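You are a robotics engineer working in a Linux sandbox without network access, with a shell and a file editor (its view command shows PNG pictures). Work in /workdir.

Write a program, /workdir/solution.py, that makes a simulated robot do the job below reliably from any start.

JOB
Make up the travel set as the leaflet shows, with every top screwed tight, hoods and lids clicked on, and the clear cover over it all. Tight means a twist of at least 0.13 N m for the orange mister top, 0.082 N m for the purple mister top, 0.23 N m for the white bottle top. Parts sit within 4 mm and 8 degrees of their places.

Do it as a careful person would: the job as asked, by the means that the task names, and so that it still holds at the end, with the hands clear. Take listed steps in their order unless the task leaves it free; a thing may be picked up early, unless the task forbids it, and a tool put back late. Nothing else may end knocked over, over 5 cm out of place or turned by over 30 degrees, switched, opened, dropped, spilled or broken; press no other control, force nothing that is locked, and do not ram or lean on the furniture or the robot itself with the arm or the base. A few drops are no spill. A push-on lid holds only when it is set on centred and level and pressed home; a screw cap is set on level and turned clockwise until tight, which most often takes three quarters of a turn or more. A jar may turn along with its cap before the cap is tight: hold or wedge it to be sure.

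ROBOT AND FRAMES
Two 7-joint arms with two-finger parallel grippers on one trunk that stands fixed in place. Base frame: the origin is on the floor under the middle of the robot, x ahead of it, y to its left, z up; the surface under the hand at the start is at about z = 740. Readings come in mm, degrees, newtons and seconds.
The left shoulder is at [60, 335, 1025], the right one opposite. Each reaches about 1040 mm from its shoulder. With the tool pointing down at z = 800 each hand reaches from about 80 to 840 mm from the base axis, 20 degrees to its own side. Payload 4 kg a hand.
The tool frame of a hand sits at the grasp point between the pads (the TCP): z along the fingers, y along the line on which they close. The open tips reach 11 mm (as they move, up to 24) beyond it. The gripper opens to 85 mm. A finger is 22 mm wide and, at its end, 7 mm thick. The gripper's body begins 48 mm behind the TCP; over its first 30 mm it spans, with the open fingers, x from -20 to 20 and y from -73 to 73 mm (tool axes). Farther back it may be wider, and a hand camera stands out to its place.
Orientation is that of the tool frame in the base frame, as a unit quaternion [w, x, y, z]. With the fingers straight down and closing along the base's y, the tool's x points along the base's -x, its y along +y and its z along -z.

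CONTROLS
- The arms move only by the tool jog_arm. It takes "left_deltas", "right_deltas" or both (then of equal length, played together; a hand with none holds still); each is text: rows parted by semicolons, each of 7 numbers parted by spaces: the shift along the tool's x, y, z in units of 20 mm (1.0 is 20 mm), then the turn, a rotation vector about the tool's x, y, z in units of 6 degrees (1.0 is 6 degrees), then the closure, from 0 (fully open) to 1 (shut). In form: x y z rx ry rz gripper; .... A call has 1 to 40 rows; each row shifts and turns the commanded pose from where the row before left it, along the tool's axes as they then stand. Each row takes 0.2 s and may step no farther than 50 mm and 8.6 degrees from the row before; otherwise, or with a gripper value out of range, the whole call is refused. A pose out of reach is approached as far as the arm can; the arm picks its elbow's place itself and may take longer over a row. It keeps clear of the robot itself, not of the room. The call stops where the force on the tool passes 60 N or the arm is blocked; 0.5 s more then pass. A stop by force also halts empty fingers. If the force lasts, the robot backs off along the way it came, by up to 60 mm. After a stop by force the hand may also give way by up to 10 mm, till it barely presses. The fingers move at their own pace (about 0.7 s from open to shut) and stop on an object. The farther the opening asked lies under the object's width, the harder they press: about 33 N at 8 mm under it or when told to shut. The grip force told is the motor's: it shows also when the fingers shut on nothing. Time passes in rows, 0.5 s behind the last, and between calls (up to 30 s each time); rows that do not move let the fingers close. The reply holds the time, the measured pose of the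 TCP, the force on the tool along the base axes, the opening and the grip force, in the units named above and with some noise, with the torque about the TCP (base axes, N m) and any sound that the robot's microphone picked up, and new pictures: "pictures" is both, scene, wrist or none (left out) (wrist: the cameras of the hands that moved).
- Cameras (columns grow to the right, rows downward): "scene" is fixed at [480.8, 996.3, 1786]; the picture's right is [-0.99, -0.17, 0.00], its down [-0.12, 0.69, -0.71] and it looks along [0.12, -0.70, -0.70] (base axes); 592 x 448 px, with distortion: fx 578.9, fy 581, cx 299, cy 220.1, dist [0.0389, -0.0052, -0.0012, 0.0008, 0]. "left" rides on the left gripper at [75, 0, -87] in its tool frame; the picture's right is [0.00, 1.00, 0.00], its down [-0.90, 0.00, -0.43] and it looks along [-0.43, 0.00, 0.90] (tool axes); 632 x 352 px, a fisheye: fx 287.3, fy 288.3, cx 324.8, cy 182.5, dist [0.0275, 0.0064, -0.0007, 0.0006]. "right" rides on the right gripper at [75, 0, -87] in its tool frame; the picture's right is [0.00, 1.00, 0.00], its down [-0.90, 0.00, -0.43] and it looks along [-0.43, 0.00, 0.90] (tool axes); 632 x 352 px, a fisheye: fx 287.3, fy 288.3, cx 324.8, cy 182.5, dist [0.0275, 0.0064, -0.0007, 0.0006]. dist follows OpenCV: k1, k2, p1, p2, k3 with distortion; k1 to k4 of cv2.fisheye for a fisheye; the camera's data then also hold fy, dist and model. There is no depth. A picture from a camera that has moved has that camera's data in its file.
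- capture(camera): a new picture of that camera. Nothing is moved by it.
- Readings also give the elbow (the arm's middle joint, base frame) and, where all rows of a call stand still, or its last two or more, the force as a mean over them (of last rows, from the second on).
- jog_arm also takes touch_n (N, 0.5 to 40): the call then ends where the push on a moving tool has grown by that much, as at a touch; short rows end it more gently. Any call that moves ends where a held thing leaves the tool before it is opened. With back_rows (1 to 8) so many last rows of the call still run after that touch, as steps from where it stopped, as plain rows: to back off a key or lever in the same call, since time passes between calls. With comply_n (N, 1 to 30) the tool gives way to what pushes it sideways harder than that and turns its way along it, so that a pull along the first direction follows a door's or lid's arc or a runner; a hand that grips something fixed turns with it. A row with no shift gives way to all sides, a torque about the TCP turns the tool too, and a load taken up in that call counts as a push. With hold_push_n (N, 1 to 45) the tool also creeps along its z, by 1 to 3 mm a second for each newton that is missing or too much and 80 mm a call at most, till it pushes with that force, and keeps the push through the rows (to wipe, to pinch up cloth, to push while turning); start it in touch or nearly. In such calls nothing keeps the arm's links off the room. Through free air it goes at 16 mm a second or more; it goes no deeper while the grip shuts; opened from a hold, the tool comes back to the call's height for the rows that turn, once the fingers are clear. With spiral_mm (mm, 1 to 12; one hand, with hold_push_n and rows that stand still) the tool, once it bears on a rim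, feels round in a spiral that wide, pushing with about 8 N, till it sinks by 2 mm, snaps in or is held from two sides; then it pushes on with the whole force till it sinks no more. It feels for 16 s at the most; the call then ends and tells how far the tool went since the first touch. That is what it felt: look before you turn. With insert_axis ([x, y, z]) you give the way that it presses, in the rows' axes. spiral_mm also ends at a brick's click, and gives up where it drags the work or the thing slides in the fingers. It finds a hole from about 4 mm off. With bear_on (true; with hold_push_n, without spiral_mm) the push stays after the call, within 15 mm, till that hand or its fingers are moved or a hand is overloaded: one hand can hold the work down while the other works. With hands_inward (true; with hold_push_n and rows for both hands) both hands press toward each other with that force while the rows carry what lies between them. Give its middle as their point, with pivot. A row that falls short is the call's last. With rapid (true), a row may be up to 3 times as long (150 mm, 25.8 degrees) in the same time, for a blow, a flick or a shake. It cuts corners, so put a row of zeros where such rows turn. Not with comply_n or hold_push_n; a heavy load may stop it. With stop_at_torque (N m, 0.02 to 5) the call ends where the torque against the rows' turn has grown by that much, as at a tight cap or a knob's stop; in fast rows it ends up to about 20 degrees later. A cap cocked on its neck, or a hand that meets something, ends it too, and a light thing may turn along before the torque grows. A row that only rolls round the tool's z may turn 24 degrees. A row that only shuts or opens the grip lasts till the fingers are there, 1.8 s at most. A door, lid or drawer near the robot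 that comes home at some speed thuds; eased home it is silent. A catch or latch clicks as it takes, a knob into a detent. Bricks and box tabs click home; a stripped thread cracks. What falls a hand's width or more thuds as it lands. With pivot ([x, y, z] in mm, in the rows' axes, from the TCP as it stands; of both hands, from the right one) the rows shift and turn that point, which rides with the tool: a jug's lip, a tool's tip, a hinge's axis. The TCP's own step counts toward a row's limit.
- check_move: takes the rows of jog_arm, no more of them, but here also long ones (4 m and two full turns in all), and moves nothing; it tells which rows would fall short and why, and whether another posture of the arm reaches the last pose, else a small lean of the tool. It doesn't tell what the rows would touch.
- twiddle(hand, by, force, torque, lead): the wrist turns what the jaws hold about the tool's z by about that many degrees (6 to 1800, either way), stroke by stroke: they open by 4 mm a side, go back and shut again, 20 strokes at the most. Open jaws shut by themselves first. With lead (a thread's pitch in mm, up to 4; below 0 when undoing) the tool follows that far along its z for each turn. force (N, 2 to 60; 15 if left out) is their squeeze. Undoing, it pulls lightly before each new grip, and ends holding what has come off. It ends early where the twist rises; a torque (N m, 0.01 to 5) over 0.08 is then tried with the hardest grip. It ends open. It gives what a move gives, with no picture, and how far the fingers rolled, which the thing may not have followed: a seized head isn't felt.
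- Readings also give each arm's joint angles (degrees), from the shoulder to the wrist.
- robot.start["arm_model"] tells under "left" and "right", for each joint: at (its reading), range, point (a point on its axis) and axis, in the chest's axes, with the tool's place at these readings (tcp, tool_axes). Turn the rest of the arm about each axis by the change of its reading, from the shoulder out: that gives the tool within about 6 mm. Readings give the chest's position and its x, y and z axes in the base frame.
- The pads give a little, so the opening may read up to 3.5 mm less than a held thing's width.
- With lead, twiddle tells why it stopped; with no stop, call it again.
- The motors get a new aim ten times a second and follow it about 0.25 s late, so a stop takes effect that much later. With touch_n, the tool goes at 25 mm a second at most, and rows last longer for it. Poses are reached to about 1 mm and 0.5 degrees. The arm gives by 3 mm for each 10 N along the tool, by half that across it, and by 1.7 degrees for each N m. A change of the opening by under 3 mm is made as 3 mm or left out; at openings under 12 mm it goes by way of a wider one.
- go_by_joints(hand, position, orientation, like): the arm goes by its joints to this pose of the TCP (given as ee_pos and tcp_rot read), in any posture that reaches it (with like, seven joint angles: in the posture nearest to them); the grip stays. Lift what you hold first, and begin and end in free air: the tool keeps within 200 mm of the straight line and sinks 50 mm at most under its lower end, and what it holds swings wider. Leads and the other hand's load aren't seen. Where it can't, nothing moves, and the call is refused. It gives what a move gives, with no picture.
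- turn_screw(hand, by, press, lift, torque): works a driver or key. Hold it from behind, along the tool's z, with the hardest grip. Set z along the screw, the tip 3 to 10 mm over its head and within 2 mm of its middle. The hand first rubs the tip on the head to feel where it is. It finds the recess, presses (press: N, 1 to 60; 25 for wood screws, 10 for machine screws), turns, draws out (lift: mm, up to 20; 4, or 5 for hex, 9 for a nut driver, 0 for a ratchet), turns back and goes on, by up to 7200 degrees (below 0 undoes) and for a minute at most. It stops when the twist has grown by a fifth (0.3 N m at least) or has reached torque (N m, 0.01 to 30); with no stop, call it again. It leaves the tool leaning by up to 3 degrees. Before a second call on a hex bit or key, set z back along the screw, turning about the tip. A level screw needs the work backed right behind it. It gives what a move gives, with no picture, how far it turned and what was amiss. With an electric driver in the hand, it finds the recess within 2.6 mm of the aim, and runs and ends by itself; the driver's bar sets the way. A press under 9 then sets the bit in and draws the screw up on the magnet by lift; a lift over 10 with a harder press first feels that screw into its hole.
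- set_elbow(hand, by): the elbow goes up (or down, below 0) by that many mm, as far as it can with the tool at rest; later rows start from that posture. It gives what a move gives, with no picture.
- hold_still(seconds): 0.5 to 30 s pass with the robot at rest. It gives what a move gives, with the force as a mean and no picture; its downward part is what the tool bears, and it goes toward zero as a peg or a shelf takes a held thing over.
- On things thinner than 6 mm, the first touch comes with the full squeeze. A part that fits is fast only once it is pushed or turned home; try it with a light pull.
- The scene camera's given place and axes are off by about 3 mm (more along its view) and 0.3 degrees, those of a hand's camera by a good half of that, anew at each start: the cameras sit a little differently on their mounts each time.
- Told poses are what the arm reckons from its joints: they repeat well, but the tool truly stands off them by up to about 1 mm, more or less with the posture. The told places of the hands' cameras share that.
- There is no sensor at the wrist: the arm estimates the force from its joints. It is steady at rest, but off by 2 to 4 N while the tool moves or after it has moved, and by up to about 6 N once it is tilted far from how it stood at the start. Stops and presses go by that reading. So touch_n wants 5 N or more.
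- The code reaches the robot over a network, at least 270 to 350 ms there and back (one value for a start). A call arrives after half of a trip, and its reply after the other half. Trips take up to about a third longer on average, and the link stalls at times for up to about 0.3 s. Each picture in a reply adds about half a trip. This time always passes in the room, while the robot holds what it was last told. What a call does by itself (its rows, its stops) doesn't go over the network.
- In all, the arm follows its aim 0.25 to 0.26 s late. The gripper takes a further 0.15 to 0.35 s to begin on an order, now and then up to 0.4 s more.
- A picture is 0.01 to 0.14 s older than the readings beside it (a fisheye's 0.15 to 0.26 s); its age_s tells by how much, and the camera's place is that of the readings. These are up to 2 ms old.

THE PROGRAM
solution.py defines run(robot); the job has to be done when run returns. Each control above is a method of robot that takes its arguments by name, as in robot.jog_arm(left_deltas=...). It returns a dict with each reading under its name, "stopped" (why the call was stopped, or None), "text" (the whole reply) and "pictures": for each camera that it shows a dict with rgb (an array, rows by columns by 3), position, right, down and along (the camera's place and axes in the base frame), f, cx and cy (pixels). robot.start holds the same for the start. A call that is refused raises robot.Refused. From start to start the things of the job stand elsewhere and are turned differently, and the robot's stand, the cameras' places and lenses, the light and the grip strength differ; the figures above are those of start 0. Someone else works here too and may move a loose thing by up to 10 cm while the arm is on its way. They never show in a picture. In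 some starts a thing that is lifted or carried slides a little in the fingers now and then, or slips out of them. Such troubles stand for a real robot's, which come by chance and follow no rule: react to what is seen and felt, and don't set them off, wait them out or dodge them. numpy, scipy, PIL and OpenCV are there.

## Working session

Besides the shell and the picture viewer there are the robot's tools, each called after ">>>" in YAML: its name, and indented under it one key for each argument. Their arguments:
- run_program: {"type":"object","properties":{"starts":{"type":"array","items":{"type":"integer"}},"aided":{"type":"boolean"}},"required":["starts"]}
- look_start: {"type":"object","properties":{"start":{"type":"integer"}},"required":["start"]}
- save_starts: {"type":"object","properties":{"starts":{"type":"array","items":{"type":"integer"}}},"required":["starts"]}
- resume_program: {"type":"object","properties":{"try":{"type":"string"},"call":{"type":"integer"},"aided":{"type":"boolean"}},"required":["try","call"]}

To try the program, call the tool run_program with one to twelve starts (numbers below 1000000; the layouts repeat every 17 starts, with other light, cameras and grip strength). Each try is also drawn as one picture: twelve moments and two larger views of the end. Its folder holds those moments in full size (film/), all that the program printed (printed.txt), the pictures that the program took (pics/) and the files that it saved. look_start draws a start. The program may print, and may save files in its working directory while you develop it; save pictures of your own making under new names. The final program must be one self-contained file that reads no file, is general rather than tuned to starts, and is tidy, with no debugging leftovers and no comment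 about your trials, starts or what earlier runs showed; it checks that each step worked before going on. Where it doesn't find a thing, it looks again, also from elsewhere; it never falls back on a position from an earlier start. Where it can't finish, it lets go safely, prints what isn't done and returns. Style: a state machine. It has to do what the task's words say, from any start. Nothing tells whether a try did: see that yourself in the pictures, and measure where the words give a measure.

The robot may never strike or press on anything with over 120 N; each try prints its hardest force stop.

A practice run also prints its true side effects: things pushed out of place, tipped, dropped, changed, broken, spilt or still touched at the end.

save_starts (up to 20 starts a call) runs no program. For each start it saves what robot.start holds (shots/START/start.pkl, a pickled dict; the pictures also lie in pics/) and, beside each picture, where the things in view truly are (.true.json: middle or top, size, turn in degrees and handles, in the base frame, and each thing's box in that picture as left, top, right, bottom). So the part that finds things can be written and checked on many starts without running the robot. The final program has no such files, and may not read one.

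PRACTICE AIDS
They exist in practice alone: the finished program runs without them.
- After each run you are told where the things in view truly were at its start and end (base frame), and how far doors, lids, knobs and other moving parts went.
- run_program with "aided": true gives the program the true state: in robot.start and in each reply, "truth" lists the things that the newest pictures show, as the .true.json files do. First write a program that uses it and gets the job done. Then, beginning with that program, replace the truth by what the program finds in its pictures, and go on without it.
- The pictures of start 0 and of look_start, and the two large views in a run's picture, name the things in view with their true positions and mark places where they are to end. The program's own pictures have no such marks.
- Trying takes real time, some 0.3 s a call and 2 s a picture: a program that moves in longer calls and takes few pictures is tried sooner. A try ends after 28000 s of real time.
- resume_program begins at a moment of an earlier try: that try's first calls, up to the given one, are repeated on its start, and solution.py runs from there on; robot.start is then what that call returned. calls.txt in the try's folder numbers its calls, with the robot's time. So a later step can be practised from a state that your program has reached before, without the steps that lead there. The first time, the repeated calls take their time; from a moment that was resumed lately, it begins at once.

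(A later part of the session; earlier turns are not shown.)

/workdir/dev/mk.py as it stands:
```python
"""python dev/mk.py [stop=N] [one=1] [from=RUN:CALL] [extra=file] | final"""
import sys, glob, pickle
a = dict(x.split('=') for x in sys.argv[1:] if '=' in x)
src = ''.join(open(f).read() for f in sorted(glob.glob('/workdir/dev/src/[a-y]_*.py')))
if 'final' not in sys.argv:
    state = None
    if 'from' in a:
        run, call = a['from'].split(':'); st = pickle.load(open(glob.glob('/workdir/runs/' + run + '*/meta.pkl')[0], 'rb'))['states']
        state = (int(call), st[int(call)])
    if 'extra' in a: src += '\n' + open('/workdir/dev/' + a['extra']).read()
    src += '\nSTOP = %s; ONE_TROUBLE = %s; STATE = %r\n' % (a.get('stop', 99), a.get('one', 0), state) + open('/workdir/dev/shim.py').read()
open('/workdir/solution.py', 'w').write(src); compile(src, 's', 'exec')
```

```bash
cd /workdir; cat dev/src/g_job.py
```

```text
# ----------------------------------------------------------------------------------------------- the job

# Where the cameras go to see the whole table, and how that round is varied (shift, heading) when it is made again.
SURVEY = {'right': ((560, -330), (560, -100), (730, -100), (730, -330)),
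          'left': ((560, 370), (560, 120), (730, 120), (730, 370))}
SURVEY_VARIANTS = (((0, 0), 0), ((25, 60), 12), ((-25, -60), -12))
# Where a part is tried (ahead, aside) when it stays on the rim.
PROBES = [(0.0, 0.0)] + [radius * turn(360 * (i + 0.5 * ring) / count)[:2, 0]
                         for ring, (radius, count) in enumerate(((0.9, 6), (1.8, 10))) for i in range(count)]
TRIES = 5
# Degrees by which a hand gives for each N m.
GIVE = 1.7


class Job:
    """The state machine. Each state is a method that returns the next one."""

    def __init__(self, robot):
        self.robot = robot
        reading = dict(robot.start)
        self.arms = {side: Arm(robot, side, reading) for side in HANDS}
        self.table = Table()
        self.todo = list(STEPS)
        self.surveys = self.failures = 0
        self.arm = self.part = self.load = self.take = self.leave = self.target = None
        self.spot = None
        self.fastening = False

    @property
    def step(self):
        return self.todo[0]

    @property
    def grasp(self):
        return GRASPS[self.step.kind]

    @property
    def carried(self):
        return self.load.at(self.arm.tcp, self.arm.axes)

    def other(self, arm):
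        return self.arms['left' if arm.side == 'right' else 'right']

    def run(self):
        state = self.survey
        while state:
            try:
                state = state()
            except (Trouble, self.robot.Refused) as trouble:
                print('%s: %s' % (state.__name__, trouble))
                self.failures += 1
                state = self.recover if self.failures < TRIES else self.give_up if self.failures < TRIES + 3 else None
        print('Not done: ' + ', '.join(map(str, self.todo)) if self.todo else 'The travel set is made up.')

    # Finding and taking a part.

    def survey(self):
        shift, heading = SURVEY_VARIANTS[self.surveys % len(SURVEY_VARIANTS)]
        self.surveys += 1
        views = []
        for side, places in SURVEY.items():
            arm = self.arms[side]
            self.other(arm).park()
            camera = attitude(heading, 25) @ (75, 0, -87 - GRIP_DEPTH)
            poses = [Pose(point(np.add(xy, shift), 1040) - camera, heading, 25).within_reach(side) for xy in places]
            arm.travel(poses[0].at_height(TRAVEL_HEIGHT))
            seen = [arm.look(85, pose) for pose in poses]
            views += arm.calibrate(seen) if arm.white is None else seen
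        self.table.read(views, [step.kind for step in self.todo[self.fastening:]])
        return self.fasten if self.fastening else self.choose

    def choose(self):
        step, things = self.step, self.table.things()
        goal = Thing(step.kind, self.table.well(step.well), step.seat, self.table.case.yaw)
        parts = sorted((part for part in self.table.loose if part.kind is step.kind), key=lambda part: apart(part.xy, goal.xy))
        if not parts:
            raise Trouble('no %s is to be seen' % step.kind.name)
        for self.part in parts:
            plan, self.spot = plan_transfer(self.part, goal, things), None
            if plan:
                break
        else:
            # No one grip serves both ends, so the part is set down on the way and taken anew.
            others = self.table.things(self.part)
            for self.spot in free_spots(self.part, things)[:40] if step.kind.foot == TABLE else ():
                plan = plan_transfer(self.spot, goal, others) and plan_transfer(self.part, self.spot, things)
                if plan:
                    break
            else:
                raise Trouble('no hand has room or reach for the ' + step.kind.name)
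        side, self.take, self.leave = plan
        self.arm = self.arms[side]
        return self.approach

    def approach(self):
        arm, part = self.arm, self.part
        self.other(arm).park()
        if part.kind is COVER and not self.spot:
            # The cover hides most of the case once it is in the hand.
            arm.travel(self.leave.at_height(TRAVEL_HEIGHT).shifted(-90 * self.leave.ahead))
            self.table.refine_case(arm.look(85))
        arm.travel(self.take.at_height(TRAVEL_HEIGHT))
        view = arm.look(self.grasp.wide)
        if not self.failures and self.table.disturbed(view):
            raise Trouble('something has been moved')
        before = Thing(part.kind, part.xy, part.foot, part.yaw)
        self.table.locate(arm.look(self.take.at_height(part.top[2] + 24).within_reach(arm.side)), part)
        if apart(before.xy, part.xy) > 5:
            return self.choose
        self.take = Pose(point(part.xy, self.take.grip[2]), self.take.heading + part.yaw - before.yaw, self.take.lean)
        return self.grip

    def grip(self):
        arm, grasp = self.arm, self.grasp
        arm.line_up(self.take.at_height(self.part.top[2] + 20), 1.2)
        if arm.move(self.take, pace=5, touch_n=8):
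            raise Trouble('the hand touched something on its way down')
        arm.move(grasp.width - grasp.squeeze, rest=1)
        if not arm.holding or abs(arm.opening - grasp.width) > 3:
            raise Trouble('the fingers did not close on the ' + self.part.kind.name)
        pose = arm.pose
        self.part.xy = pose.grip[:2] + pose.ahead[:2] * ((self.part.xy - pose.grip[:2]) @ pose.ahead[:2])
        self.load = Load(self.part, arm.tcp, arm.axes)
        self.table.loose.remove(self.part)
        return self.set_down if self.spot else self.aim

    # Bringing it to its place.

    def carry(self, pose):
        """Lifts the load just clear of what is on the way, and brings it to a pose."""
        arm = self.arm
        arm.resync()
        start = arm.told
        height = clear_height(start, pose, arm.opening, self.table.things(), self.load.underside(self.grasp.tail))
        height = max(height, start.grip[2])
        way = [start.toward(pose, share).at_height(height) for share in np.linspace(0, 1, 5)]
        way[1:-1] = [between.within_reach(arm.side) for between in way[1:-1]]
        arm.move(start.at_height(min(height, start.grip[2] + 30)), pace=10)
        arm.move(*way, pose, pace=22, swing=5)

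    def set_down(self):
        """Stands the load on a free place of the table."""
        arm, spot = self.arm, self.spot
        heading = spot.yaw - self.load.yaw if spot.kind is COVER else self.leave.heading
        heading = self.leave.heading + wrap(heading - self.leave.heading, 180)
        self.carry(self.load.pose(spot.xy, TABLE + 15 + self.grasp.tail, heading))
        arm.move(self.load.pose(spot.xy, TABLE - 3, heading), pace=2.5, touch_n=6)
        part = self.carried
        self.let_go()
        self.table.loose.append(Thing(part.kind, part.xy, TABLE, part.yaw))
        return self.choose

    def aim(self):
        """Looks at the load and at its place in one picture, from a little way back."""
        arm, step, grasp, table = self.arm, self.step, self.grasp, self.table
        over = self.load.pose(table.well(step.well), step.rim + grasp.tail + 6, self.leave.heading)
        back = 0
        if step.kind is not COVER:
            drop = over.grip[2] + 122 - step.rim
            back = min(step.kind.radius, 20) + 4 + drop * max(0.12, step.kind.radius / 115)
        pose = over.shifted(-back * over.ahead)
        pose = pose.at_height(clear_height(pose, over, arm.opening, table.things(), self.load.underside(grasp.tail), 5))
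        self.carry(pose)
        view = arm.look()
        self.measure_load(view)
        if step.kind is COVER:
            table.confirm_case(view)
        else:
            view = view.without([self.carried])
            table.refine_case(view)
        self.target = table.well(step.well)
        if apart(self.target, over.grip) > 12:
            return self.aim
        if table.in_well(step.well):
            below, support = fit_part(view, table.in_well(step.well)[-1], (0.5, 0.5, 0.5, 2, 2, 0), (4, 3, 2, 1.5))
            if support < 0.25:
                raise Trouble('the %s is not in its well' % below.kind.name)
            self.target = below.top[:2]
        if step.kind in (COVER, SPATULA):
            heading = self.leave.heading + wrap(table.case.yaw - self.load.yaw - self.leave.heading, 180)
            self.leave = Pose(self.leave.grip, heading, self.leave.lean)
        return self.insert

    def measure_load(self, view):
        if not self.arm.holding:
            raise Trouble('the %s has left the fingers' % self.step.kind.name)
        part, support = fit_part(view, self.carried, (1.5, 0.3, 0.5, 0.3, 1.0, 1.0),
                                 heading=self.arm.pose.heading, pivot=self.grasp.height)
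        if support > 0.3:
            self.load = Load(part, view.tcp, view.tool)

    def insert(self):
        """Lowers the load into its place, and feels about for it if it stays on the rim."""
        arm, step, load = self.arm, self.step, self.load
        heading = self.leave.heading
        arm.sounds.clear()
        above = load.pose(self.target, step.rim + 3, heading)
        arm.line_up(above.at_height(arm.told.grip[2]), 1.0, load.foot)
        if arm.told.grip[2] > above.grip[2] + 12 and arm.move(above, pace=5, touch_n=7):
            raise Trouble('the %s touched something on its way down' % step.kind.name)
        for probe in PROBES:
            xy = self.target + turn(heading)[:2, :2] @ probe
            arm.line_up(load.pose(xy, step.rim + 2.5, heading), 0.35, load.foot)
            bottom = arm.told.shifted((step.seat - 3 - self.carried.foot) * UP)
            arm.move(bottom, pace=2.5, touch_n=6)
            if step.seat + 2.5 < self.carried.foot < step.rim - 3:
                arm.move(bottom.shifted(-8 * UP), pace=2.5, touch_n=9)
            if self.carried.foot < step.seat + 2.5:
                return self.press if step.home and not step.twist else self.release
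            arm.move(arm.told.shifted(6 * UP), pace=6)
        raise Trouble('the %s does not go in' % step.kind.name)

    def push_home(self, limit, slipped):
        """Pushes down in small steps till something clicks, the force has reached a limit, or slipped() holds."""
        arm, start = self.arm, self.arm.told
        for depth in range(3, 70, 3):
            if arm.heard('snap', 'click') or arm.push > limit or slipped():
                break
            arm.move(start.shifted(-depth * (UP + 0.15 * start.ahead)), rest=2)
        arm.move(start, pace=8)

    def press(self):
        self.push_home(28, lambda: self.carried.foot < self.step.home - 3)
        return self.release

    def let_go(self):
        self.arm.resync()
        self.arm.move(self.grasp.loose, rest=1)
        self.load = None
        self.arm.move(self.arm.told.shifted(30 * UP), pace=10)

    def release(self):
        step, table = self.step, self.table
        self.let_go()
        self.part = Thing(step.kind, table.well(step.well), step.seat, table.case.yaw)
        table.placed.append((step.well, self.part))
        self.fastening = True
        return self.check if step.home is None or self.arm.heard('snap', 'click') else self.fasten

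    # Making it fast.

    def fasten(self):
        if self.step.twist:
            return self.screw
        return self.check if self.step.home is None else self.press_with_tips

    def press_with_tips(self):
        step, part = self.step, self.part
        _, pose = best_pose(self.arm.side, part, 25, 0, self.table.things())
        arm = self.arm
        arm.travel(pose.at_height(TRAVEL_HEIGHT))
        view = arm.look(self.grasp.wide, pose.at_height(part.top[2] + 30))
        seen, _ = fit_part(view, part, (3, 3, 1, 1, 1, 0), (8, 5, 3, 2))
        pose = pose.over(seen.top).shifted(4.8 * pose.ahead)
        arm.move(0)
        arm.line_up(pose.at_height(part.top[2] + 24), 0.8)
        arm.sounds.clear()
        arm.move(pose.at_height(part.top[2] + 8), pace=2.5, touch_n=6)
        self.push_home(52, lambda: arm.pose.grip[2] < part.top[2] + 6)
        arm.move(arm.told.shifted(15 * UP), self.grasp.wide)
        if not arm.heard('snap', 'click'):
            raise Trouble('the %s has not clicked on' % step.kind.name)
        return self.check

    def screw(self):
        """One hand holds the bottle and feels the twist, the other turns the top stroke by stroke."""
        step, grasp, table, top = self.step, self.grasp, self.table, self.part
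        side, first, last, hold = plan_screwing(top, table.case, table.things())
        self.arm = arm = self.arms[side]
        holder = self.other(arm)
        entry = first.toward(last, np.clip((first.heading - hold.heading - math.copysign(95, first.heading - hold.heading))
                                           / (first.heading - last.heading), 0, 1))
        holder.park()
        arm.travel(entry.at_height(1000).shifted(-200 * entry.ahead))
        self.hold_bottle(holder, hold)

        arm.move(grasp.wide, entry.at_height(TRAVEL_HEIGHT).within_reach(side))
        view = arm.look(entry.at_height(top.top[2] + 22).within_reach(side))
        seen, support = fit_part(view, top, (3, 3, 1, 0.5, 0.5, 0), (8, 5, 3, 2))
        if support < 0.25:
            raise Trouble('the %s is not on its bottle' % step.kind.name)
        entry, first, last = (pose.over(seen.centre(10)) for pose in (entry, first, last))
        arm.resync()
        if arm.move(grasp.loose, entry, pace=5, touch_n=8):
            raise Trouble('the hand touched something on its way down')

        at_rest, turned, tight = holder.pose.heading, 0.0, 0
        while turned < 800 and tight < 2:
            sunk = (step.seat - step.home) * min(1.0, turned / 450) * UP
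            arm.move(grasp.loose, first.shifted(-sunk))
            arm.resync(0.6)
            arm.move(first.shifted(-sunk), grasp.width - grasp.squeeze, first.shifted(-sunk - 3 * UP),
                     last.shifted(-sunk - 4 * UP), swing=6, rest=2)
            if not (arm.holding and holder.holding):
                raise Trouble('the %s or its bottle has left the fingers' % step.kind.name)
            twist = wrap(at_rest - holder.pose.heading) / GIVE
            log('    stroke %.0f twist %.2f' % (turned, twist), arm.pose.grip - arm.told.grip)
            turned += first.heading - last.heading
            tight = tight + 1 if twist > max(1.25 * step.twist, 0.25) else 0
        arm.move(last.shifted(-sunk), grasp.loose, entry)
        arm.rise()
        arm.move(arm.told.shifted(-150 * entry.ahead + 40 * UP))
        holder.move(45, rest=1)
        holder.rise()
        holder.park()
        if tight < 2:
            raise Trouble('the %s does not get tight' % step.kind.name)
        return self.check

    def hold_bottle(self, holder, hold):
        table = self.table
        bottle = table.in_well(self.step.well)[0]
        holder.travel(hold.at_height(TRAVEL_HEIGHT).shifted(-60 * hold.ahead))
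        before = bottle.xy
        table.refine_case(holder.look(85, hold.at_height(900).shifted(-40 * hold.ahead)))
        if apart(before, bottle.xy) > 10:
            raise Trouble('the case has been moved')
        hold = hold.shifted(point(bottle.xy - before, 0))
        width = GRASPS[bottle.kind].width
        holder.move(width + 9)
        holder.line_up(hold.at_height(885), 0.8)
        if holder.move(hold, pace=5, touch_n=8):
            raise Trouble('the hand touched something on its way down')
        holder.move(width - 9, rest=1)
        if not holder.holding:
            raise Trouble('the fingers did not close on the ' + bottle.kind.name)

    def check(self):
        """Makes sure by a look from above that the part stands in its place."""
        arm, step, part = self.arm, self.step, self.part
        part.foot = step.home or step.seat
        pose = Pose(point(part.xy, max(part.top[2] + 30, 900)), bearing(arm.side, part.xy), 37)
        if step.kind is COVER:
            pose = arm.told.at_height(930)
        arm.rise(pose.grip[2])
        view = arm.look(self.grasp.wide + 10, pose.within_reach(arm.side))
        if step.kind is not COVER:
            self.table.refine_case(view)
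        seen, support = fit_part(view, part, (2, 2, 0.5, 1, 1, 3), (5, 3, 2, 1.5), pivot=part.kind.height)
        if support < 0.25 or apart(seen.top, part.xy) > 5:
            raise Trouble('the %s does not stand in its place' % step.kind.name)
        print('done:', step)
        self.todo.pop(0)
        self.failures, self.fastening = 0, False
        self.table.refuted.clear()
        return self.choose if self.todo else self.finish

    # Ending.

    def recover(self):
        if self.load and self.arm.holding:
            return self.set_down if self.spot else self.aim
        self.load = None
        self.clear_hands()
        return self.survey

    def clear_hands(self):
        for arm in sorted(self.arms.values(), key=lambda arm: -arm.pose.grip[2]):
            if not arm.parked:
                arm.resync()
                arm.move(arm.opening + 7 if arm.holding else max(arm.opening, arm.width), rest=1)
                arm.park()

    def give_up(self):
        if self.load and self.arm.holding:
            self.spot = free_spots(self.part, self.table.things())[0]
            self.set_down()
        return self.finish

    def finish(self):
        self.clear_hands()


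def run(robot):
    Job(robot).run()
```

```bash
cd /workdir; python dev/mk.py
```

```text
(no output)
```

>>> run_program:
  starts: [1,2,3,4]
  aided: true

```text
start 1: the program ran to its end; ended at 701 s after 264 calls; force stops 0; side effects: none; picture: runs/036_start1/film.png
truly, at the start (base frame, mm): travel case middle [713.0, 46.0, 755.0], turned -96.0 degrees; mister bottle middle [645.0, -159.0, 785.0], turned -83.0 degrees; mister bottle middle [616.0, -243.0, 785.0], turned -84.0 degrees; green squeeze bottle middle [571.0, 35.0, 783.0], turned -71.0 degrees; yellow squeeze bottle middle [578.0, -119.0, 783.0], turned -103.0 degrees; pink squeeze bottle middle [537.0, -49.0, 783.0], turned -62.0 degrees; cream pot middle [531.0, 207.0, 755.0], turned -91.0 degrees; cream pot middle [585.0, 116.0, 755.0], turned -109.0 degrees; travel funnel middle [586.0, 323.0, 767.0], turned -105.0 degrees; dropper middle [712.0, -365.0, 788.0], turned -94.0 degrees; cream spatula middle [715.0, -315.0, 785.0], turned -94.0 degrees; case cover middle [675.0, 445.0, 806.0], turned -3.0 degrees; orange mister top middle [719.0, -250.0, 803.0], turned -94.0 degrees; purple mister top middle [722.0, -195.0, 803.0], turned -94.0 degrees; purple mister hood middle [650.0, -367.0, 752.0], turned -116.0 degrees; white bottle top middle [553.0, -199.0, 751.0], turned -74.0 degrees
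truly, at the end (base frame, mm): travel case middle [714.0, 46.0, 755.0], turned -96.0 degrees; mister bottle middle [759.0, 161.0, 793.0], turned -72.0 degrees; mister bottle middle [752.0, 102.0, 793.0], turned -28.0 degrees; green squeeze bottle middle [746.0, 42.0, 791.0], turned -70.0 degrees; yellow squeeze bottle middle [738.0, -17.0, 791.0], turned -84.0 degrees; pink squeeze bottle middle [732.0, -78.0, 791.0], turned -60.0 degrees; cream pot middle [531.0, 207.0, 755.0], turned -91.0 degrees; cream pot middle [585.0, 116.0, 755.0], turned -109.0 degrees; travel funnel middle [586.0, 323.0, 767.0], turned -105.0 degrees; dropper middle [712.0, -366.0, 788.0], turned -93.0 degrees; cream spatula middle [715.0, -316.0, 785.0], turned -93.0 degrees; case cover middle [675.0, 445.0, 806.0], turned -3.0 degrees; orange mister top middle [759.0, 161.0, 809.0], turned -170.0 degrees; orange mister hood middle [783.0, -211.0, 752.0], turned -82.0 degrees; purple mister top middle [577.0, -248.0, 752.0], turned -50.0 degrees; purple mister hood middle [650.0, -367.0, 752.0], turned -116.0 degrees
left | 14 | cpu 38 |  102 !! TROUBLE approach something has been moved |  207 !! TROUBLE aim the right arm stopped: stopped in row 4 (right hand): the held thing left the tool; the commanded pose is now  |  240 !! TROUBLE insert the purple mister top touched something on its way down |  245 !! TROUBLE insert the purple mister top touched something on its way down |  251 !! TROUBLE insert the purple mister top touched something on its way down |  256 !! TROUBLE insert the purple mister top touched something on its way down

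start 2: the program ran to its end; ended at 1928 s after 732 calls; force stops 0; side effects: none; picture: runs/036_start2/film.png
truly, at the start (base frame, mm): travel case middle [730.0, 35.0, 755.0], turned -82.0 degrees; mister bottle middle [611.0, -186.0, 785.0], turned -87.0 degrees; mister bottle middle [629.0, -254.0, 785.0], turned -85.0 degrees; green squeeze bottle middle [538.0, 29.0, 783.0], turned -101.0 degrees; yellow squeeze bottle middle [557.0, -123.0, 783.0], turned -97.0 degrees; pink squeeze bottle middle [557.0, -42.0, 783.0], turned -106.0 degrees; cream pot middle [552.0, 196.0, 755.0], turned -84.0 degrees; cream pot middle [565.0, 109.0, 755.0], turned -69.0 degrees; travel funnel middle [554.0, 273.0, 767.0], turned -87.0 degrees; dropper middle [724.0, -345.0, 788.0], turned -112.0 degrees; cream spatula middle [743.0, -299.0, 785.0], turned -112.0 degrees; case cover middle [720.0, 443.0, 806.0], turned 7.0 degrees; orange mister top middle [767.0, -238.0, 803.0], turned -112.0 degrees; orange mister hood middle [569.0, -254.0, 752.0], turned -90.0 degrees; purple mister top middle [788.0, -187.0, 803.0], turned -112.0 degrees; purple mister hood middle [654.0, -327.0, 752.0], turned -114.0 degrees
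truly, at the end (base frame, mm): travel case middle [733.0, 35.0, 755.0], turned -82.0 degrees; mister bottle middle [746.0, 158.0, 793.0], turned -62.0 degrees; mister bottle middle [755.0, 99.0, 793.0], turned -68.0 degrees; green squeeze bottle middle [764.0, 39.0, 791.0], turned -115.0 degrees; yellow squeeze bottle middle [771.0, -20.0, 791.0], turned -167.0 degrees; pink squeeze bottle middle [780.0, -80.0, 791.0], turned -118.0 degrees; cream pot middle [695.0, 77.0, 773.0], turned -99.0 degrees; cream pot middle [686.0, 142.0, 773.0], turned -62.0 degrees; travel funnel middle [706.0, 8.0, 785.0], turned -106.0 degrees; dropper middle [714.0, -48.0, 790.0], turned -88.0 degrees; cream spatula middle [721.0, -92.0, 787.0], turned -83.0 degrees; case cover middle [732.0, 34.0, 827.0], turned -82.0 degrees; orange mister top middle [746.0, 158.0, 809.0], turned -169.0 degrees; orange mister hood middle [746.0, 158.0, 854.0], turned -39.0 degrees; purple mister top middle [755.0, 99.0, 809.0], turned 171.0 degrees; purple mister hood middle [755.0, 99.0, 854.0], turned -74.0 degrees
left | 0 | cpu 63 |   71 !! TROUBLE approach something has been moved |  106 !! TROUBLE approach something has been moved |  542 !! TROUBLE approach something has been moved

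start 3: the program ran to its end; ended at 407 s after 170 calls; force stops 0; side effects: none; picture: runs/036_start3/film.png
truly, at the start (base frame, mm): travel case middle [731.0, 25.0, 755.0], turned -87.0 degrees; mister bottle middle [708.0, -186.0, 785.0], turned -92.0 degrees; mister bottle middle [617.0, -233.0, 785.0], turned -125.0 degrees; green squeeze bottle middle [590.0, 23.0, 783.0], turned -90.0 degrees; yellow squeeze bottle middle [576.0, -127.0, 783.0], turned -101.0 degrees; pink squeeze bottle middle [558.0, -54.0, 783.0], turned -63.0 degrees; cream pot middle [565.0, 207.0, 755.0], turned -110.0 degrees; cream pot middle [586.0, 112.0, 755.0], turned -86.0 degrees; travel funnel middle [561.0, 304.0, 767.0], turned -74.0 degrees; dropper middle [773.0, -372.0, 788.0], turned -99.0 degrees; cream spatula middle [781.0, -323.0, 785.0], turned -99.0 degrees; case cover middle [687.0, 430.0, 806.0], turned 4.0 degrees; orange mister top middle [792.0, -259.0, 803.0], turned -99.0 degrees; orange mister hood middle [597.0, -318.0, 752.0], turned -115.0 degrees; purple mister top middle [800.0, -205.0, 803.0], turned -99.0 degrees; purple mister hood middle [556.0, -374.0, 752.0], turned -121.0 degrees
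truly, at the end (base frame, mm): travel case middle [732.0, 25.0, 755.0], turned -87.0 degrees; mister bottle middle [757.0, 147.0, 793.0], turned -70.0 degrees; mister bottle middle [759.0, 86.0, 793.0], turned -104.0 degrees; green squeeze bottle middle [763.0, 27.0, 791.0], turned -106.0 degrees; yellow squeeze bottle middle [767.0, -34.0, 791.0], turned -108.0 degrees; pink squeeze bottle middle [769.0, -93.0, 791.0], turned -83.0 degrees; cream pot middle [565.0, 207.0, 755.0], turned -110.0 degrees; cream pot middle [586.0, 112.0, 755.0], turned -86.0 degrees; travel funnel middle [561.0, 304.0, 767.0], turned -74.0 degrees; dropper middle [773.0, -372.0, 788.0], turned -99.0 degrees; cream spatula middle [781.0, -323.0, 785.0], turned -99.0 degrees; case cover middle [687.0, 430.0, 806.0], turned 4.0 degrees; orange mister top middle [784.0, -134.0, 767.0], turned -16.0 degrees; orange mister hood middle [597.0, -318.0, 752.0], turned -115.0 degrees; purple mister top middle [800.0, -205.0, 803.0], turned -99.0 degrees; purple mister hood middle [556.0, -374.0, 752.0], turned -121.0 degrees
left | 15 | cpu 27 |   92 !! TROUBLE approach something has been moved |  142 !! TROUBLE insert the orange mister top touched something on its way down |  147 !! TROUBLE insert the orange mister top touched something on its way down |  152 !! TROUBLE insert the orange mister top touched something on its way down |  157 !! TROUBLE insert the orange mister top touched something on its way down |  162 !! TROUBLE insert the orange mister top touched something on its way down

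start 4: the program ran to its end; ended at 2427 s after 1155 calls; force stops 0; side effects: none; picture: runs/036_start4/film.png
truly, at the start (base frame, mm): travel case middle [721.0, 49.0, 755.0], turned -97.0 degrees; mister bottle middle [680.0, -155.0, 785.0], turned -94.0 degrees; mister bottle middle [625.0, -159.0, 785.0], turned -86.0 degrees; green squeeze bottle middle [543.0, 35.0, 783.0], turned -102.0 degrees; yellow squeeze bottle middle [580.0, -87.0, 783.0], turned -78.0 degrees; pink squeeze bottle middle [565.0, -25.0, 783.0], turned -88.0 degrees; cream pot middle [550.0, 208.0, 755.0], turned -103.0 degrees; cream pot middle [578.0, 137.0, 755.0], turned -104.0 degrees; travel funnel middle [551.0, 278.0, 767.0], turned -85.0 degrees; dropper middle [769.0, -368.0, 788.0], turned -92.0 degrees; cream spatula middle [771.0, -318.0, 785.0], turned -92.0 degrees; case cover middle [741.0, 430.0, 806.0], turned -16.0 degrees; orange mister top middle [774.0, -253.0, 803.0], turned -92.0 degrees; orange mister hood middle [669.0, -244.0, 752.0], turned -128.0 degrees; purple mister top middle [776.0, -198.0, 803.0], turned -92.0 degrees; purple mister hood middle [649.0, -360.0, 752.0], turned -116.0 degrees
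truly, at the end (base frame, mm): travel case middle [723.0, 59.0, 755.0], turned -97.0 degrees; mister bottle middle [769.0, 174.0, 793.0], turned -81.0 degrees; mister bottle middle [761.0, 114.0, 793.0], turned -101.0 degrees; green squeeze bottle middle [753.0, 55.0, 791.0], turned -104.0 degrees; yellow squeeze bottle middle [746.0, -5.0, 791.0], turned -75.0 degrees; pink squeeze bottle middle [739.0, -64.0, 791.0], turned -96.0 degrees; cream pot middle [565.0, 183.0, 755.0], turned -118.0 degrees; cream pot middle [707.0, 175.0, 773.0], turned -97.0 degrees; travel funnel middle [551.0, 278.0, 767.0], turned -85.0 degrees; dropper middle [769.0, -367.0, 788.0], turned -92.0 degrees; cream spatula middle [771.0, -317.0, 785.0], turned -92.0 degrees; case cover middle [741.0, 430.0, 806.0], turned -16.0 degrees; orange mister top middle [769.0, 174.0, 809.0], turned -167.0 degrees; orange mister hood middle [769.0, 174.0, 854.0], turned -98.0 degrees; purple mister top middle [761.0, 114.0, 809.0], turned 137.0 degrees; purple mister hood middle [761.0, 114.0, 854.0], turned -81.0 degrees
left | 7 | cpu 44 |   99 !! TROUBLE approach something has been moved |  691 !! TROUBLE insert the cream pot does not go in |  802 !! TROUBLE insert the cream pot does not go in |  921 !! TROUBLE insert the cream pot does not go in | 1030 !! TROUBLE insert the cream pot does not go in | 1147 !! TROUBLE insert the cream pot does not go in
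```

```bash
cd /workdir; for s in 1 2 3 4; do ls -la --time-style=full-iso runs/036_start$s/log.txt; done; grep -n "TROUBLE\|==" runs/036_start1/log.txt | sed -n '30,200p' | cut -c1-150 | tail -40
```

```text
-rw-r--r-- 1 agent agent 56099 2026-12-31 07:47:33.572198334 +0000 runs/036_start1/log.txt
-rw-r--r-- 1 agent agent 127504 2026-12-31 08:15:43.150793398 +0000 runs/036_start2/log.txt
-rw-r--r-- 1 agent agent 38924 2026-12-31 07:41:18.684625709 +0000 runs/036_start3/log.txt
-rw-r--r-- 1 agent agent 184000 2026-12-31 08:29:17.868996087 +0000 runs/036_start4/log.txt
248: 132 == check pink bottle at well 5
255: 134 == choose orange mister top at well 1
257: 134 == approach orange mister top at well 1
265: 138 == grip orange mister top at well 1
269: 141 == aim orange mister top at well 1
277: 144 == insert orange mister top at well 1
288: 154 == release orange mister top at well 1
291: 156 == fasten orange mister top at well 1
292: 156 == screw orange mister top at well 1
350: 197 == check orange mister top at well 1
356: 198 == choose purple mister top at well 2
358: 198 == approach purple mister top at well 2
366: 202 == grip purple mister top at well 2
370: 205 == aim purple mister top at well 2
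373: 207 !! TROUBLE aim the right arm stopped: stopped in row 4 (right hand): the held thing left the tool; the commanded pose is now the measured one
375: 207 == recover purple mister top at well 2
379: 210 == survey purple mister top at well 2
402: 222 == choose purple mister top at well 2
404: 222 == approach purple mister top at well 2
413: 227 == choose purple mister top at well 2
415: 227 == approach purple mister top at well 2
423: 231 == grip purple mister top at well 2
427: 234 == aim purple mister top at well 2
435: 237 == insert purple mister top at well 2
439: 240 !! TROUBLE insert the purple mister top touched something on its way down
441: 240 == recover purple mister top at well 2
442: 240 == aim purple mister top at well 2
450: 243 == insert purple mister top at well 2
453: 245 !! TROUBLE insert the purple mister top touched something on its way down
455: 245 == recover purple mister top at well 2
456: 245 == aim purple mister top at well 2
464: 248 == insert purple mister top at well 2
468: 251 !! TROUBLE insert the purple mister top touched something on its way down
470: 251 == recover purple mister top at well 2
471: 251 == aim purple mister top at well 2
479: 254 == insert purple mister top at well 2
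482: 256 !! TROUBLE insert the purple mister top touched something on its way down
484: 256 == give_up purple mister top at well 2
485: 256 == set_down purple mister top at well 2
491: 261 == finish purple mister top at well 2
```

View /workdir/runs/036_start1/film.png

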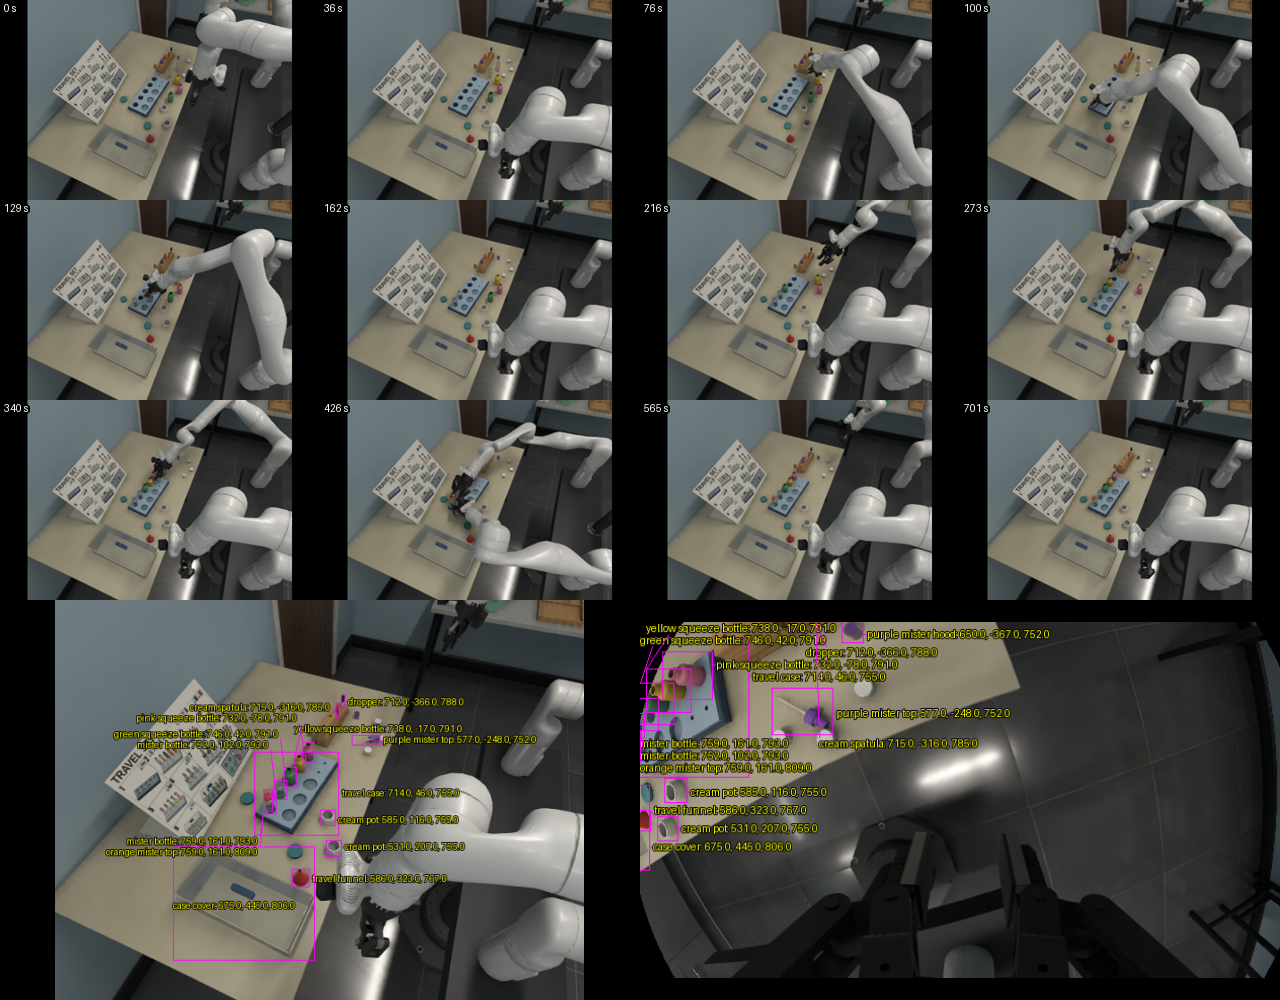

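```bash
cd /workdir; sed -n '255,290p;356,445p' runs/036_start1/log.txt | cut -c1-260
```

```text
 134 == choose orange mister top at well 1
 134     plan right orange mi(719.1,-251.2,818.0 y-96.0 ax0.0,0.0) take 7 leave 35 lean 37 None
 134 == approach orange mister top at well 1
 135   . jog r 348s [730.66 -77.41 949.63] h21.2 l37.1 r0.2 F [2.3, -1.9, 0.0] o 59.5 0.0 J   
 136   . go_ r 350s [ 719.08 -251.13  950.54] h7.5 l37.2 r-0.1 F [1.1, 0.1, 0.7] o 59.5 0.0 J [-27  43 -57  93  71  37 -54]  
 137   . jog r 352s [ 718.95 -251.26  949.71] h7.4 l36.9 r-0.1 F [1.5, 0.5, 1.3] o 37.6 0.0 J   
 137     truth travel case [714, 46] y-96 t0 [740, 770]; orange mister [719, -250] y-94 t0 [750, 856]; purple mister [722, -195] y-94 t0 [750, 856]; white bottle  [553, -199] y-74 t0 [740, 762]
 138   . jog r 354s [ 718.57 -251.71  878.92] h6.9 l37.0 r-0.1 F [1.2, -2.3, 1.2] o 37.6 0.1 J   
 138     truth travel case [714, 46] y-96 t0 [740, 770]; orange mister [719, -250] y-94 t0 [750, 856]; purple mister [722, -195] y-94 t0 [750, 856]; white bottle  [553, -199] y-74 t0 [740, 762]
 138     fit orange mi(718.2,-249.8,818.0 y-96.0 ax0.0,0.0) -> orange mi(718.5,-250.1,818.0 y-96.0 ax0.0,-0.0) top [ 718.47 -250.15  856.  ] s0.60
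 138 == grip orange mister top at well 1
 139   . jog r 356s [ 718.07 -250.01  875.42] h6.9 l37.0 r-0.1 F [2.0, -1.3, 1.7] o 37.6 0.1 J   
 140   . jog r 358s [ 718.49 -249.71  835.54] h6.9 l37.2 r-0.1 F [1.4, -0.8, 3.8] o 37.6 0.0 J  {'touch_n': 8} 
 141   . jog r 360s [ 718.32 -249.52  836.58] h7.1 l36.7 r0.1 F [0.6, -1.1, 5.4] o 24.0 28.8 J   
 141 == aim orange mister top at well 1
 142   . jog r 362s [ 717.59 -250.36  865.16] h7.0 l36.5 r0.1 F [0.2, -0.9, -0.4] o 24.0 28.1 J   
 143   . jog r 368s [724.2  135.66 928.51] h35.1 l37.0 r-0.0 F [0.8, -1.6, 0.8] o 24.0 28.3 J   
 144   . jog r 369s [724.2  136.15 928.71] h35.0 l36.9 r-0.1 F [1.3, -1.9, 0.9] o 24.0 29.0 J   
 144     truth travel case [714, 46] y-96 t0 [740, 770]; orange mister [725, 137] y-65 t0 [842, 948]; purple mister [722, -195] y-94 t0 [750, 856]
 144     fit orange mi(724.3,136.3,910.1 y-68.1 ax-0.1,-0.3) -> orange mi(724.1,136.6,910.2 y-68.1 ax-0.3,-0.3) top [723.95 136.38 948.17] s0.72
 144     case case(713.1,45.6,740.0 y-96.3 ax0.0,0.0) s0.95
 144     fit mister bo(757.0,161.5,748.0 y-95.8 ax0.0,0.0) -> mister bo(757.1,161.6,747.9 y-95.8 ax-0.2,-0.7) top [756.77 160.59 837.93] s0.61
 144 == insert orange mister top at well 1
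 145   . jog r 372s [757.7  159.15 928.81] h35.0 l36.9 r-0.1 F [0.8, 0.2, 1.6] o 24.0 28.3 J   
 146   . jog r 373s [757.1  160.8  930.53] h35.7 l36.3 r0.3 F [1.9, -2.4, 1.2] o 24.0 28.3 J   
 147   . jog r 377s [757.48 160.29 859.21] h35.6 l36.2 r0.2 F [0.7, -1.5, 2.6] o 24.0 28.5 J  {'touch_n': 7} 
 148   . jog r 379s [757.6  160.2  859.13] h35.6 l36.3 r0.3 F [0.9, -1.0, 2.2] o 24.0 28.3 J   
 149   . jog r 380s [757.06 160.3  859.55] h35.8 l36.5 r-0.2 F [1.3, -1.2, 1.1] o 24.0 28.1 J   
 150   . jog r 382s [757.14 160.64 854.51] h35.6 l37.0 r-0.3 F [1.9, -1.4, 3.0] o 24.0 27.9 J  {'touch_n': 6} ["stopped in row 6 (right hand): the force on the tool changed by as much as was asked; the commanded pose now lies on the row's line, as far "]
 151   . jog r 384s [756.78 160.53 860.53] h35.6 l36.3 r0.1 F [2.2, -1.9, -0.6] o 24.0 28.4 J   
 152   . jog r 385s [757.12 160.16 858.43] h35.0 l36.3 r0.1 F [1.5, -1.0, 2.2] o 24.0 28.7 J   
 153   . jog r 386s [757.76 160.83 858.92] h35.6 l36.2 r0.0 F [1.8, -2.2, 1.8] o 24.0 28.0 J   
 154   . jog r 389s [757.98 161.46 845.44] h35.6 l36.4 r-0.1 F [1.5, -0.6, 5.9] o 24.0 28.7 J  {'touch_n': 6} 
 154 == release orange mister top at well 1
 155   . jog r 390s [757.58 161.06 843.14] h35.7 l36.4 r-0.0 F [1.2, -2.0, 0.6] o 31.2 0.1 J   
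 156   . jog r 392s [757.08 161.56 873.74] h35.7 l36.4 r-0.0 F [0.4, -0.9, -1.9] o 31.2 0.1 J   
 198 == choose purple mister top at well 2
 198     plan right purple mi(721.9,-194.5,818.0 y-96.0 ax0.0,0.0) take 12 leave 32 lean 37 None
 198 == approach purple mister top at well 2
 199   . jog r 537s [756.47 160.94 951.09] h35.6 l36.8 r0.3 F [1.7, -0.4, -0.6] o 47.2 0.1 J   
 200   . go_ r 540s [ 721.57 -194.46  949.63] h12.1 l37.1 r-0.2 F [1.7, -0.9, 1.2] o 47.2 0.1 J [-21  45 -57  91  71  38 -52]  
 201   . jog r 542s [ 721.65 -194.49  949.61] h11.9 l36.9 r-0.1 F [2.1, -0.5, 1.4] o 37.1 0.1 J   
 201     truth travel case [714, 46] y-96 t0 [740, 770]; orange mister [759, 161] y-170 t0 [756, 862]; purple mister [722, -195] y-94 t0 [750, 856]
 202   . jog r 544s [ 722.08 -194.24  879.92] h12.0 l37.0 r0.3 F [0.8, -1.5, 1.0] o 37.1 0.0 J   
 202     truth travel case [714, 46] y-96 t0 [740, 770]; orange mister [759, 161] y-170 t0 [756, 862]; purple mister [722, -195] y-94 t0 [750, 856]
 202     fit purple mi(721.1,-194.9,818.0 y-96.0 ax0.0,0.0) -> purple mi(721.4,-195.3,818.0 y-96.0 ax-0.0,-0.0) top [ 721.38 -195.32  856.  ] s0.57
 202 == grip purple mister top at well 2
 203   . jog r 546s [ 721.8  -195.55  876.13] h11.9 l37.1 r0.2 F [1.3, -2.1, 1.1] o 37.1 0.1 J   
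 204   . jog r 549s [ 721.89 -195.34  835.43] h12.0 l37.1 r0.3 F [0.9, -1.4, 0.9] o 37.1 0.0 J  {'touch_n': 8} 
 205   . jog r 550s [ 722.09 -195.04  836.43] h12.0 l37.1 r0.3 F [1.5, 0.2, 2.1] o 24.0 26.9 J   
 205 == aim purple mister top at well 2
 206   . jog r 552s [ 722.15 -195.97  865.41] h11.9 l36.9 r-0.2 F [1.3, -1.0, -0.5] o 24.0 26.5 J   
 207   . jog r 553s [ 722.12 -186.4   929.7 ] h12.6 l36.8 r-0.1 F [1.3, -2.6, 0.8] o 15.2 0.0 J   ['stopped in row 4 (right hand): the held thing left the tool; the commanded pose is now the measured one']
 207 !! TROUBLE aim the right arm stopped: stopped in row 4 (right hand): the held thing left the tool; the commanded pose is now the measured one
 207 PRINT aim: the right arm stopped: stopped in row 4 (right hand): the held thing left the tool; the commanded pose is now the measured one
 207 == recover purple mister top at well 2
 208   . jog r 555s [ 722.24 -186.37  929.62] h12.8 l37.0 r-0.2 F [1.2, -1.9, 0.5] o 15.2 0.1 J   
 209   . jog r 556s [ 721.84 -187.    949.91] h12.6 l37.0 r-0.1 F [0.8, -0.9, 0.0] o 15.2 0.1 J   
 210   . go_ r 560s [ 400.26 -450.11 1039.88] h-19.8 l10.0 r0.0 F [2.2, -0.8, 0.0] o 15.2 0.1 J [-92  20 -92 104  24  68 -26]  
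 210 == survey purple mister top at well 2
 211   . go_ r 563s [ 509.23 -384.49  949.81] h-12.1 l24.9 r0.1 F [-0.1, -2.3, 1.3] o 15.2 0.0 J [-58  25 -71 117  53  40 -56]  
 212   . jog r 566s [ 509.9  -384.51  918.34] h-11.7 l25.2 r-0.1 F [1.5, -1.3, 1.2] o 84.8 0.1 J   
 212     truth travel case [714, 46] y-96 t0 [740, 770]; orange mister [759, 161] y-170 t0 [756, 862]; purple mister [719, -197] y-86 t10 [764, 874]
 213   . jog r 569s [ 508.83 -154.71  918.55] h-11.7 l25.3 r-0.2 F [1.2, -0.3, 0.6] o 84.8 0.2 J   
 213     truth travel case [714, 46] y-96 t0 [740, 770]; orange mister [759, 161] y-170 t0 [756, 862]; purple mister [719, -197] y-86 t10 [764, 874]
 214   . jog r 571s [ 678.72 -154.22  918.55] h-11.8 l25.3 r-0.2 F [-0.2, -0.9, 0.5] o 84.8 0.0 J   
 214     truth travel case [714, 46] y-96 t0 [740, 770]; orange mister [759, 161] y-170 t0 [756, 862]; purple mister [719, -197] y-86 t10 [764, 874]
 215   . jog r 574s [ 679.6  -383.81  918.54] h-11.7 l25.2 r-0.1 F [1.7, 0.8, 1.6] o 84.8 0.1 J   
 215     truth travel case [714, 46] y-96 t0 [740, 770]; orange mister [759, 161] y-170 t0 [756, 862]; purple mister [719, -197] y-86 t10 [764, 874]
 216   . jog r 576s [ 680.12 -383.62  950.85] h-11.8 l25.3 r-0.2 F [0.3, 0.0, -0.3] o 84.8 0.0 J   
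 217   . go_ r 580s [ 399.99 -450.39 1039.49] h-20.0 l10.1 r-0.2 F [2.4, -1.0, -0.8] o 84.8 0.0 J [-93  19 -93 104  24  68 -26]  
 218   . go_ l 582s [509.18 315.4  950.43] h-12.0 l25.0 r-0.3 F [-0.4, 0.2, -0.5] o 45.6 0.0 J [-59  30 -78 118  50  39 -35]  
 219   . jog l 584s [509.53 315.38 918.02] h-11.9 l24.9 r0.4 F [0.1, -0.6, -0.1] o 85.1 0.1 J   
 219     truth travel case [714, 46] y-96 t0 [740, 770]; orange mister [759, 161] y-170 t0 [756, 862]; purple mister [719, -197] y-86 t10 [764, 874]
 220   . jog l 588s [509.33  64.47 919.82] h-12.0 l24.9 r0.4 F [0.2, 0.6, -0.9] o 85.1 0.0 J   
 220     truth travel case [714, 46] y-96 t0 [740, 770]; orange mister [759, 161] y-170 t0 [756, 862]; purple mister [719, -197] y-86 t10 [764, 874]
 221   . jog l 591s [679.63  65.47 918.52] h-12.0 l24.9 r0.4 F [-1.1, 0.7, -0.8] o 85.1 0.1 J   
 221     truth travel case [714, 46] y-96 t0 [740, 770]; orange mister [759, 161] y-170 t0 [756, 862]; purple mister [719, -197] y-86 t10 [764, 874]
 222   . jog l 594s [679.43 315.37 917.42] h-12.0 l24.9 r0.4 F [-1.6, -0.5, -1.3] o 85.1 0.1 J   
 222     truth travel case [714, 46] y-96 t0 [740, 770]; orange mister [759, 161] y-170 t0 [756, 862]; purple mister [719, -197] y-86 t10 [764, 874]
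 222     case case(713.5,45.4,740.0 y-96.2 ax0.0,0.0) s0.77
 222     world ['case(713.5,45.4,740.0 y-96.2 ax0.0,0.0)', 'rack(717.0,-281.0,740.0 y-96.0 ax0.0,0.0)', 'purple mi(717.9,-203.5,818.0 y-96.0 ax0.0,0.0)', 'spatula(714.3,-314.8,746.0 y-96.0 ax0.0,0.0)', 'dropper(711.1,-365.5,746.0 y-96.0 ax0.0,0.0)', 'cover(672
 222 == choose purple mister top at well 2
 222     plan right purple mi(717.9,-203.5,818.0 y-96.0 ax0.0,0.0) take 11 leave 32 lean 37 None
 222 == approach purple mister top at well 2
 223   . jog l 602s [679.28 315.68 950.33] h-12.1 l25.1 r-0.2 F [-0.2, 0.0, -1.6] o 85.1 0.1 J   
 224   . go_ l 605s [ 399.88  449.84 1039.79] h19.9 l10.2 r-0.1 F [0.1, -0.6, 0.6] o 85.1 0.0 J [-93  19 -93 105  24  68 -26]  
 225   . go_ r 610s [ 717.74 -203.37  950.89] h11.4 l36.8 r-0.1 F [0.7, -1.8, 0.4] o 84.8 0.0 J [-22  44 -57  92  71  38 -53]  
 226   . jog r 613s [ 717.74 -203.37  950.69] h11.4 l36.8 r-0.1 F [0.8, -1.9, 0.3] o 37.6 0.1 J   
 226     truth travel case [714, 46] y-96 t0 [740, 770]; orange mister [759, 161] y-170 t0 [756, 862]; purple mister [719, -197] y-86 t10 [764, 874]; white bottle  [553, -199] y-74 t0 [740, 762]
 227   . jog r 615s [ 717.91 -202.96  879.84] h11.4 l37.2 r-0.0 F [1.8, 0.1, 2.6] o 37.6 0.0 J   
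 227     truth travel case [714, 46] y-96 t0 [740, 770]; orange mister [759, 161] y-170 t0 [756, 862]; purple mister [719, -197] y-86 t10 [764, 874]; white bottle  [553, -199] y-74 t0 [740, 762]
 227     fit purple mi(712.7,-200.7,818.0 y-96.0 ax0.0,0.0) -> purple mi(712.9,-202.1,818.0 y-96.0 ax-0.0,-0.0) top [ 712.87 -202.05  856.01] s0.47
 227 == choose purple mister top at well 2
 227     plan right purple mi(712.9,-202.1,818.0 y-96.0 ax0.0,0.0) take 12 leave 32 lean 37 None
 227 == approach purple mister top at well 2
 228   . jog r 618s [ 718.31 -203.16  948.94] h11.4 l37.2 r-0.0 F [0.5, -0.5, 0.6] o 37.6 0.0 J   
 229   . go_ r 619s [ 712.61 -202.36  949.64] h11.4 l37.2 r-0.0 F [1.8, -1.8, 0.0] o 37.6 0.1 J [-22  43 -56  93  71  37 -54]  
 230   . jog r 621s [ 712.71 -202.06  949.54] h11.4 l37.2 r-0.0 F [1.7, -1.7, 0.0] o 37.6 0.1 J   
 230     truth travel case [714, 46] y-96 t0 [740, 770]; orange mister [759, 161] y-170 t0 [756, 862]; purple mister [719, -197] y-86 t10 [764, 874]; white bottle  [553, -199] y-74 t0 [740, 762]
 231   . jog r 623s [ 712.65 -201.74  880.1 ] h11.8 l36.9 r0.1 F [1.5, -1.8, 1.4] o 37.6 0.1 J   
 231     truth travel case [714, 46] y-96 t0 [740, 770]; orange mister [759, 161] y-170 t0 [756, 862]; purple mister [719, -197] y-86 t10 [764, 874]; white bottle  [553, -199] y-74 t0 [740, 762]
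 231     fit purple mi(714.3,-201.5,818.0 y-96.0 ax0.0,0.0) -> purple mi(713.4,-202.2,818.0 y-96.0 ax-0.0,-0.0) top [ 713.35 -202.22  856.  ] s0.44
 231 == grip purple mister top at well 2
 232   . jog r 625s [ 713.54 -202.74  876.89] h11.8 l36.8 r0.1 F [0.4, -1.7, 0.7] o 37.6 0.2 J   
 233   . jog r 628s [ 714.04 -202.44  835.59] h11.8 l36.8 r0.1 F [1.8, -1.1, 3.2] o 37.6 0.1 J  {'touch_n': 8} 
 234   . jog r 630s [ 713.86 -202.74  836.5 ] h11.7 l36.9 r0.0 F [1.4, -1.4, 3.7] o 24.8 29.9 J   
 234 == aim purple mister top at well 2
 235   . jog r 631s [ 713.24 -202.24  866.29] h11.7 l36.8 r0.0 F [1.5, -1.4, 0.0] o 24.8 29.0 J   
 236   . jog r 636s [715.99  80.79 930.28] h32.1 l36.7 r0.1 F [0.9, -2.2, 1.6] o 24.0 27.2 J   
 237   . jog r 637s [716.1   80.47 930.68] h32.1 l36.7 r0.2 F [1.0, -2.3, 1.5] o 24.0 27.4 J   
 237     truth travel case [714, 46] y-96 t0 [740, 770]; orange mister [759, 161] y-170 t0 [756, 862]; purple mister [721, 84] y-68 t8 [858, 967]
 237     fit purple mi(715.7,80.2,912.2 y-75.6 ax0.1,0.3) -> purple mi(715.4,79.8,912.2 y-75.6 ax0.4,0.4) top [715.61  80.04 950.25] s0.44
 237     case case(713.0,45.1,740.0 y-96.3 ax0.0,0.0) s0.93
 237     fit mister bo(750.4,101.4,748.0 y-95.8 ax0.0,0.0) -> mister bo(750.2,101.3,747.9 y-95.8 ax-0.0,0.2) top [750.13 101.58 837.92] s0.50
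 237 == insert purple mister top at well 2
 238   . jog r 640s [751.04 103.42 930.22] h32.2 l37.1 r0.3 F [0.1, -2.3, 1.2] o 24.0 27.5 J   
 239   . jog r 641s [751.51 101.92 930.84] h32.3 l37.2 r-0.3 F [1.3, -1.0, 2.2] o 24.0 27.6 J   
 240   . jog r 645s [751.51 103.16 888.02] h32.2 l37.8 r-0.2 F [0.8, -1.2, 1.9] o 24.0 27.8 J  {'touch_n': 7} ["stopped in row 13 (right hand): the force on the tool changed by as much as was asked; the commanded pose now lies on the row's line, as far"]
 240 !! TROUBLE insert the purple mister top touched something on its way down
 240 PRINT insert: the purple mister top touched something on its way down
 240 == recover purple mister top at well 2
 240 == aim purple mister top at well 2
 241   . jog r 646s [750.02 102.53 917.02] h32.2 l37.0 r0.1 F [0.6, -1.6, 0.8] o 24.0 27.4 J   
 242   . jog r 649s [715.18  78.62 929.08] h32.2 l36.7 r0.0 F [0.8, -2.1, 1.6] o 24.0 27.1 J   
 243   . jog r 650s [715.08  78.92 929.58] h32.2 l36.7 r0.0 F [0.4, -2.2, 1.2] o 24.0 27.6 J   
```

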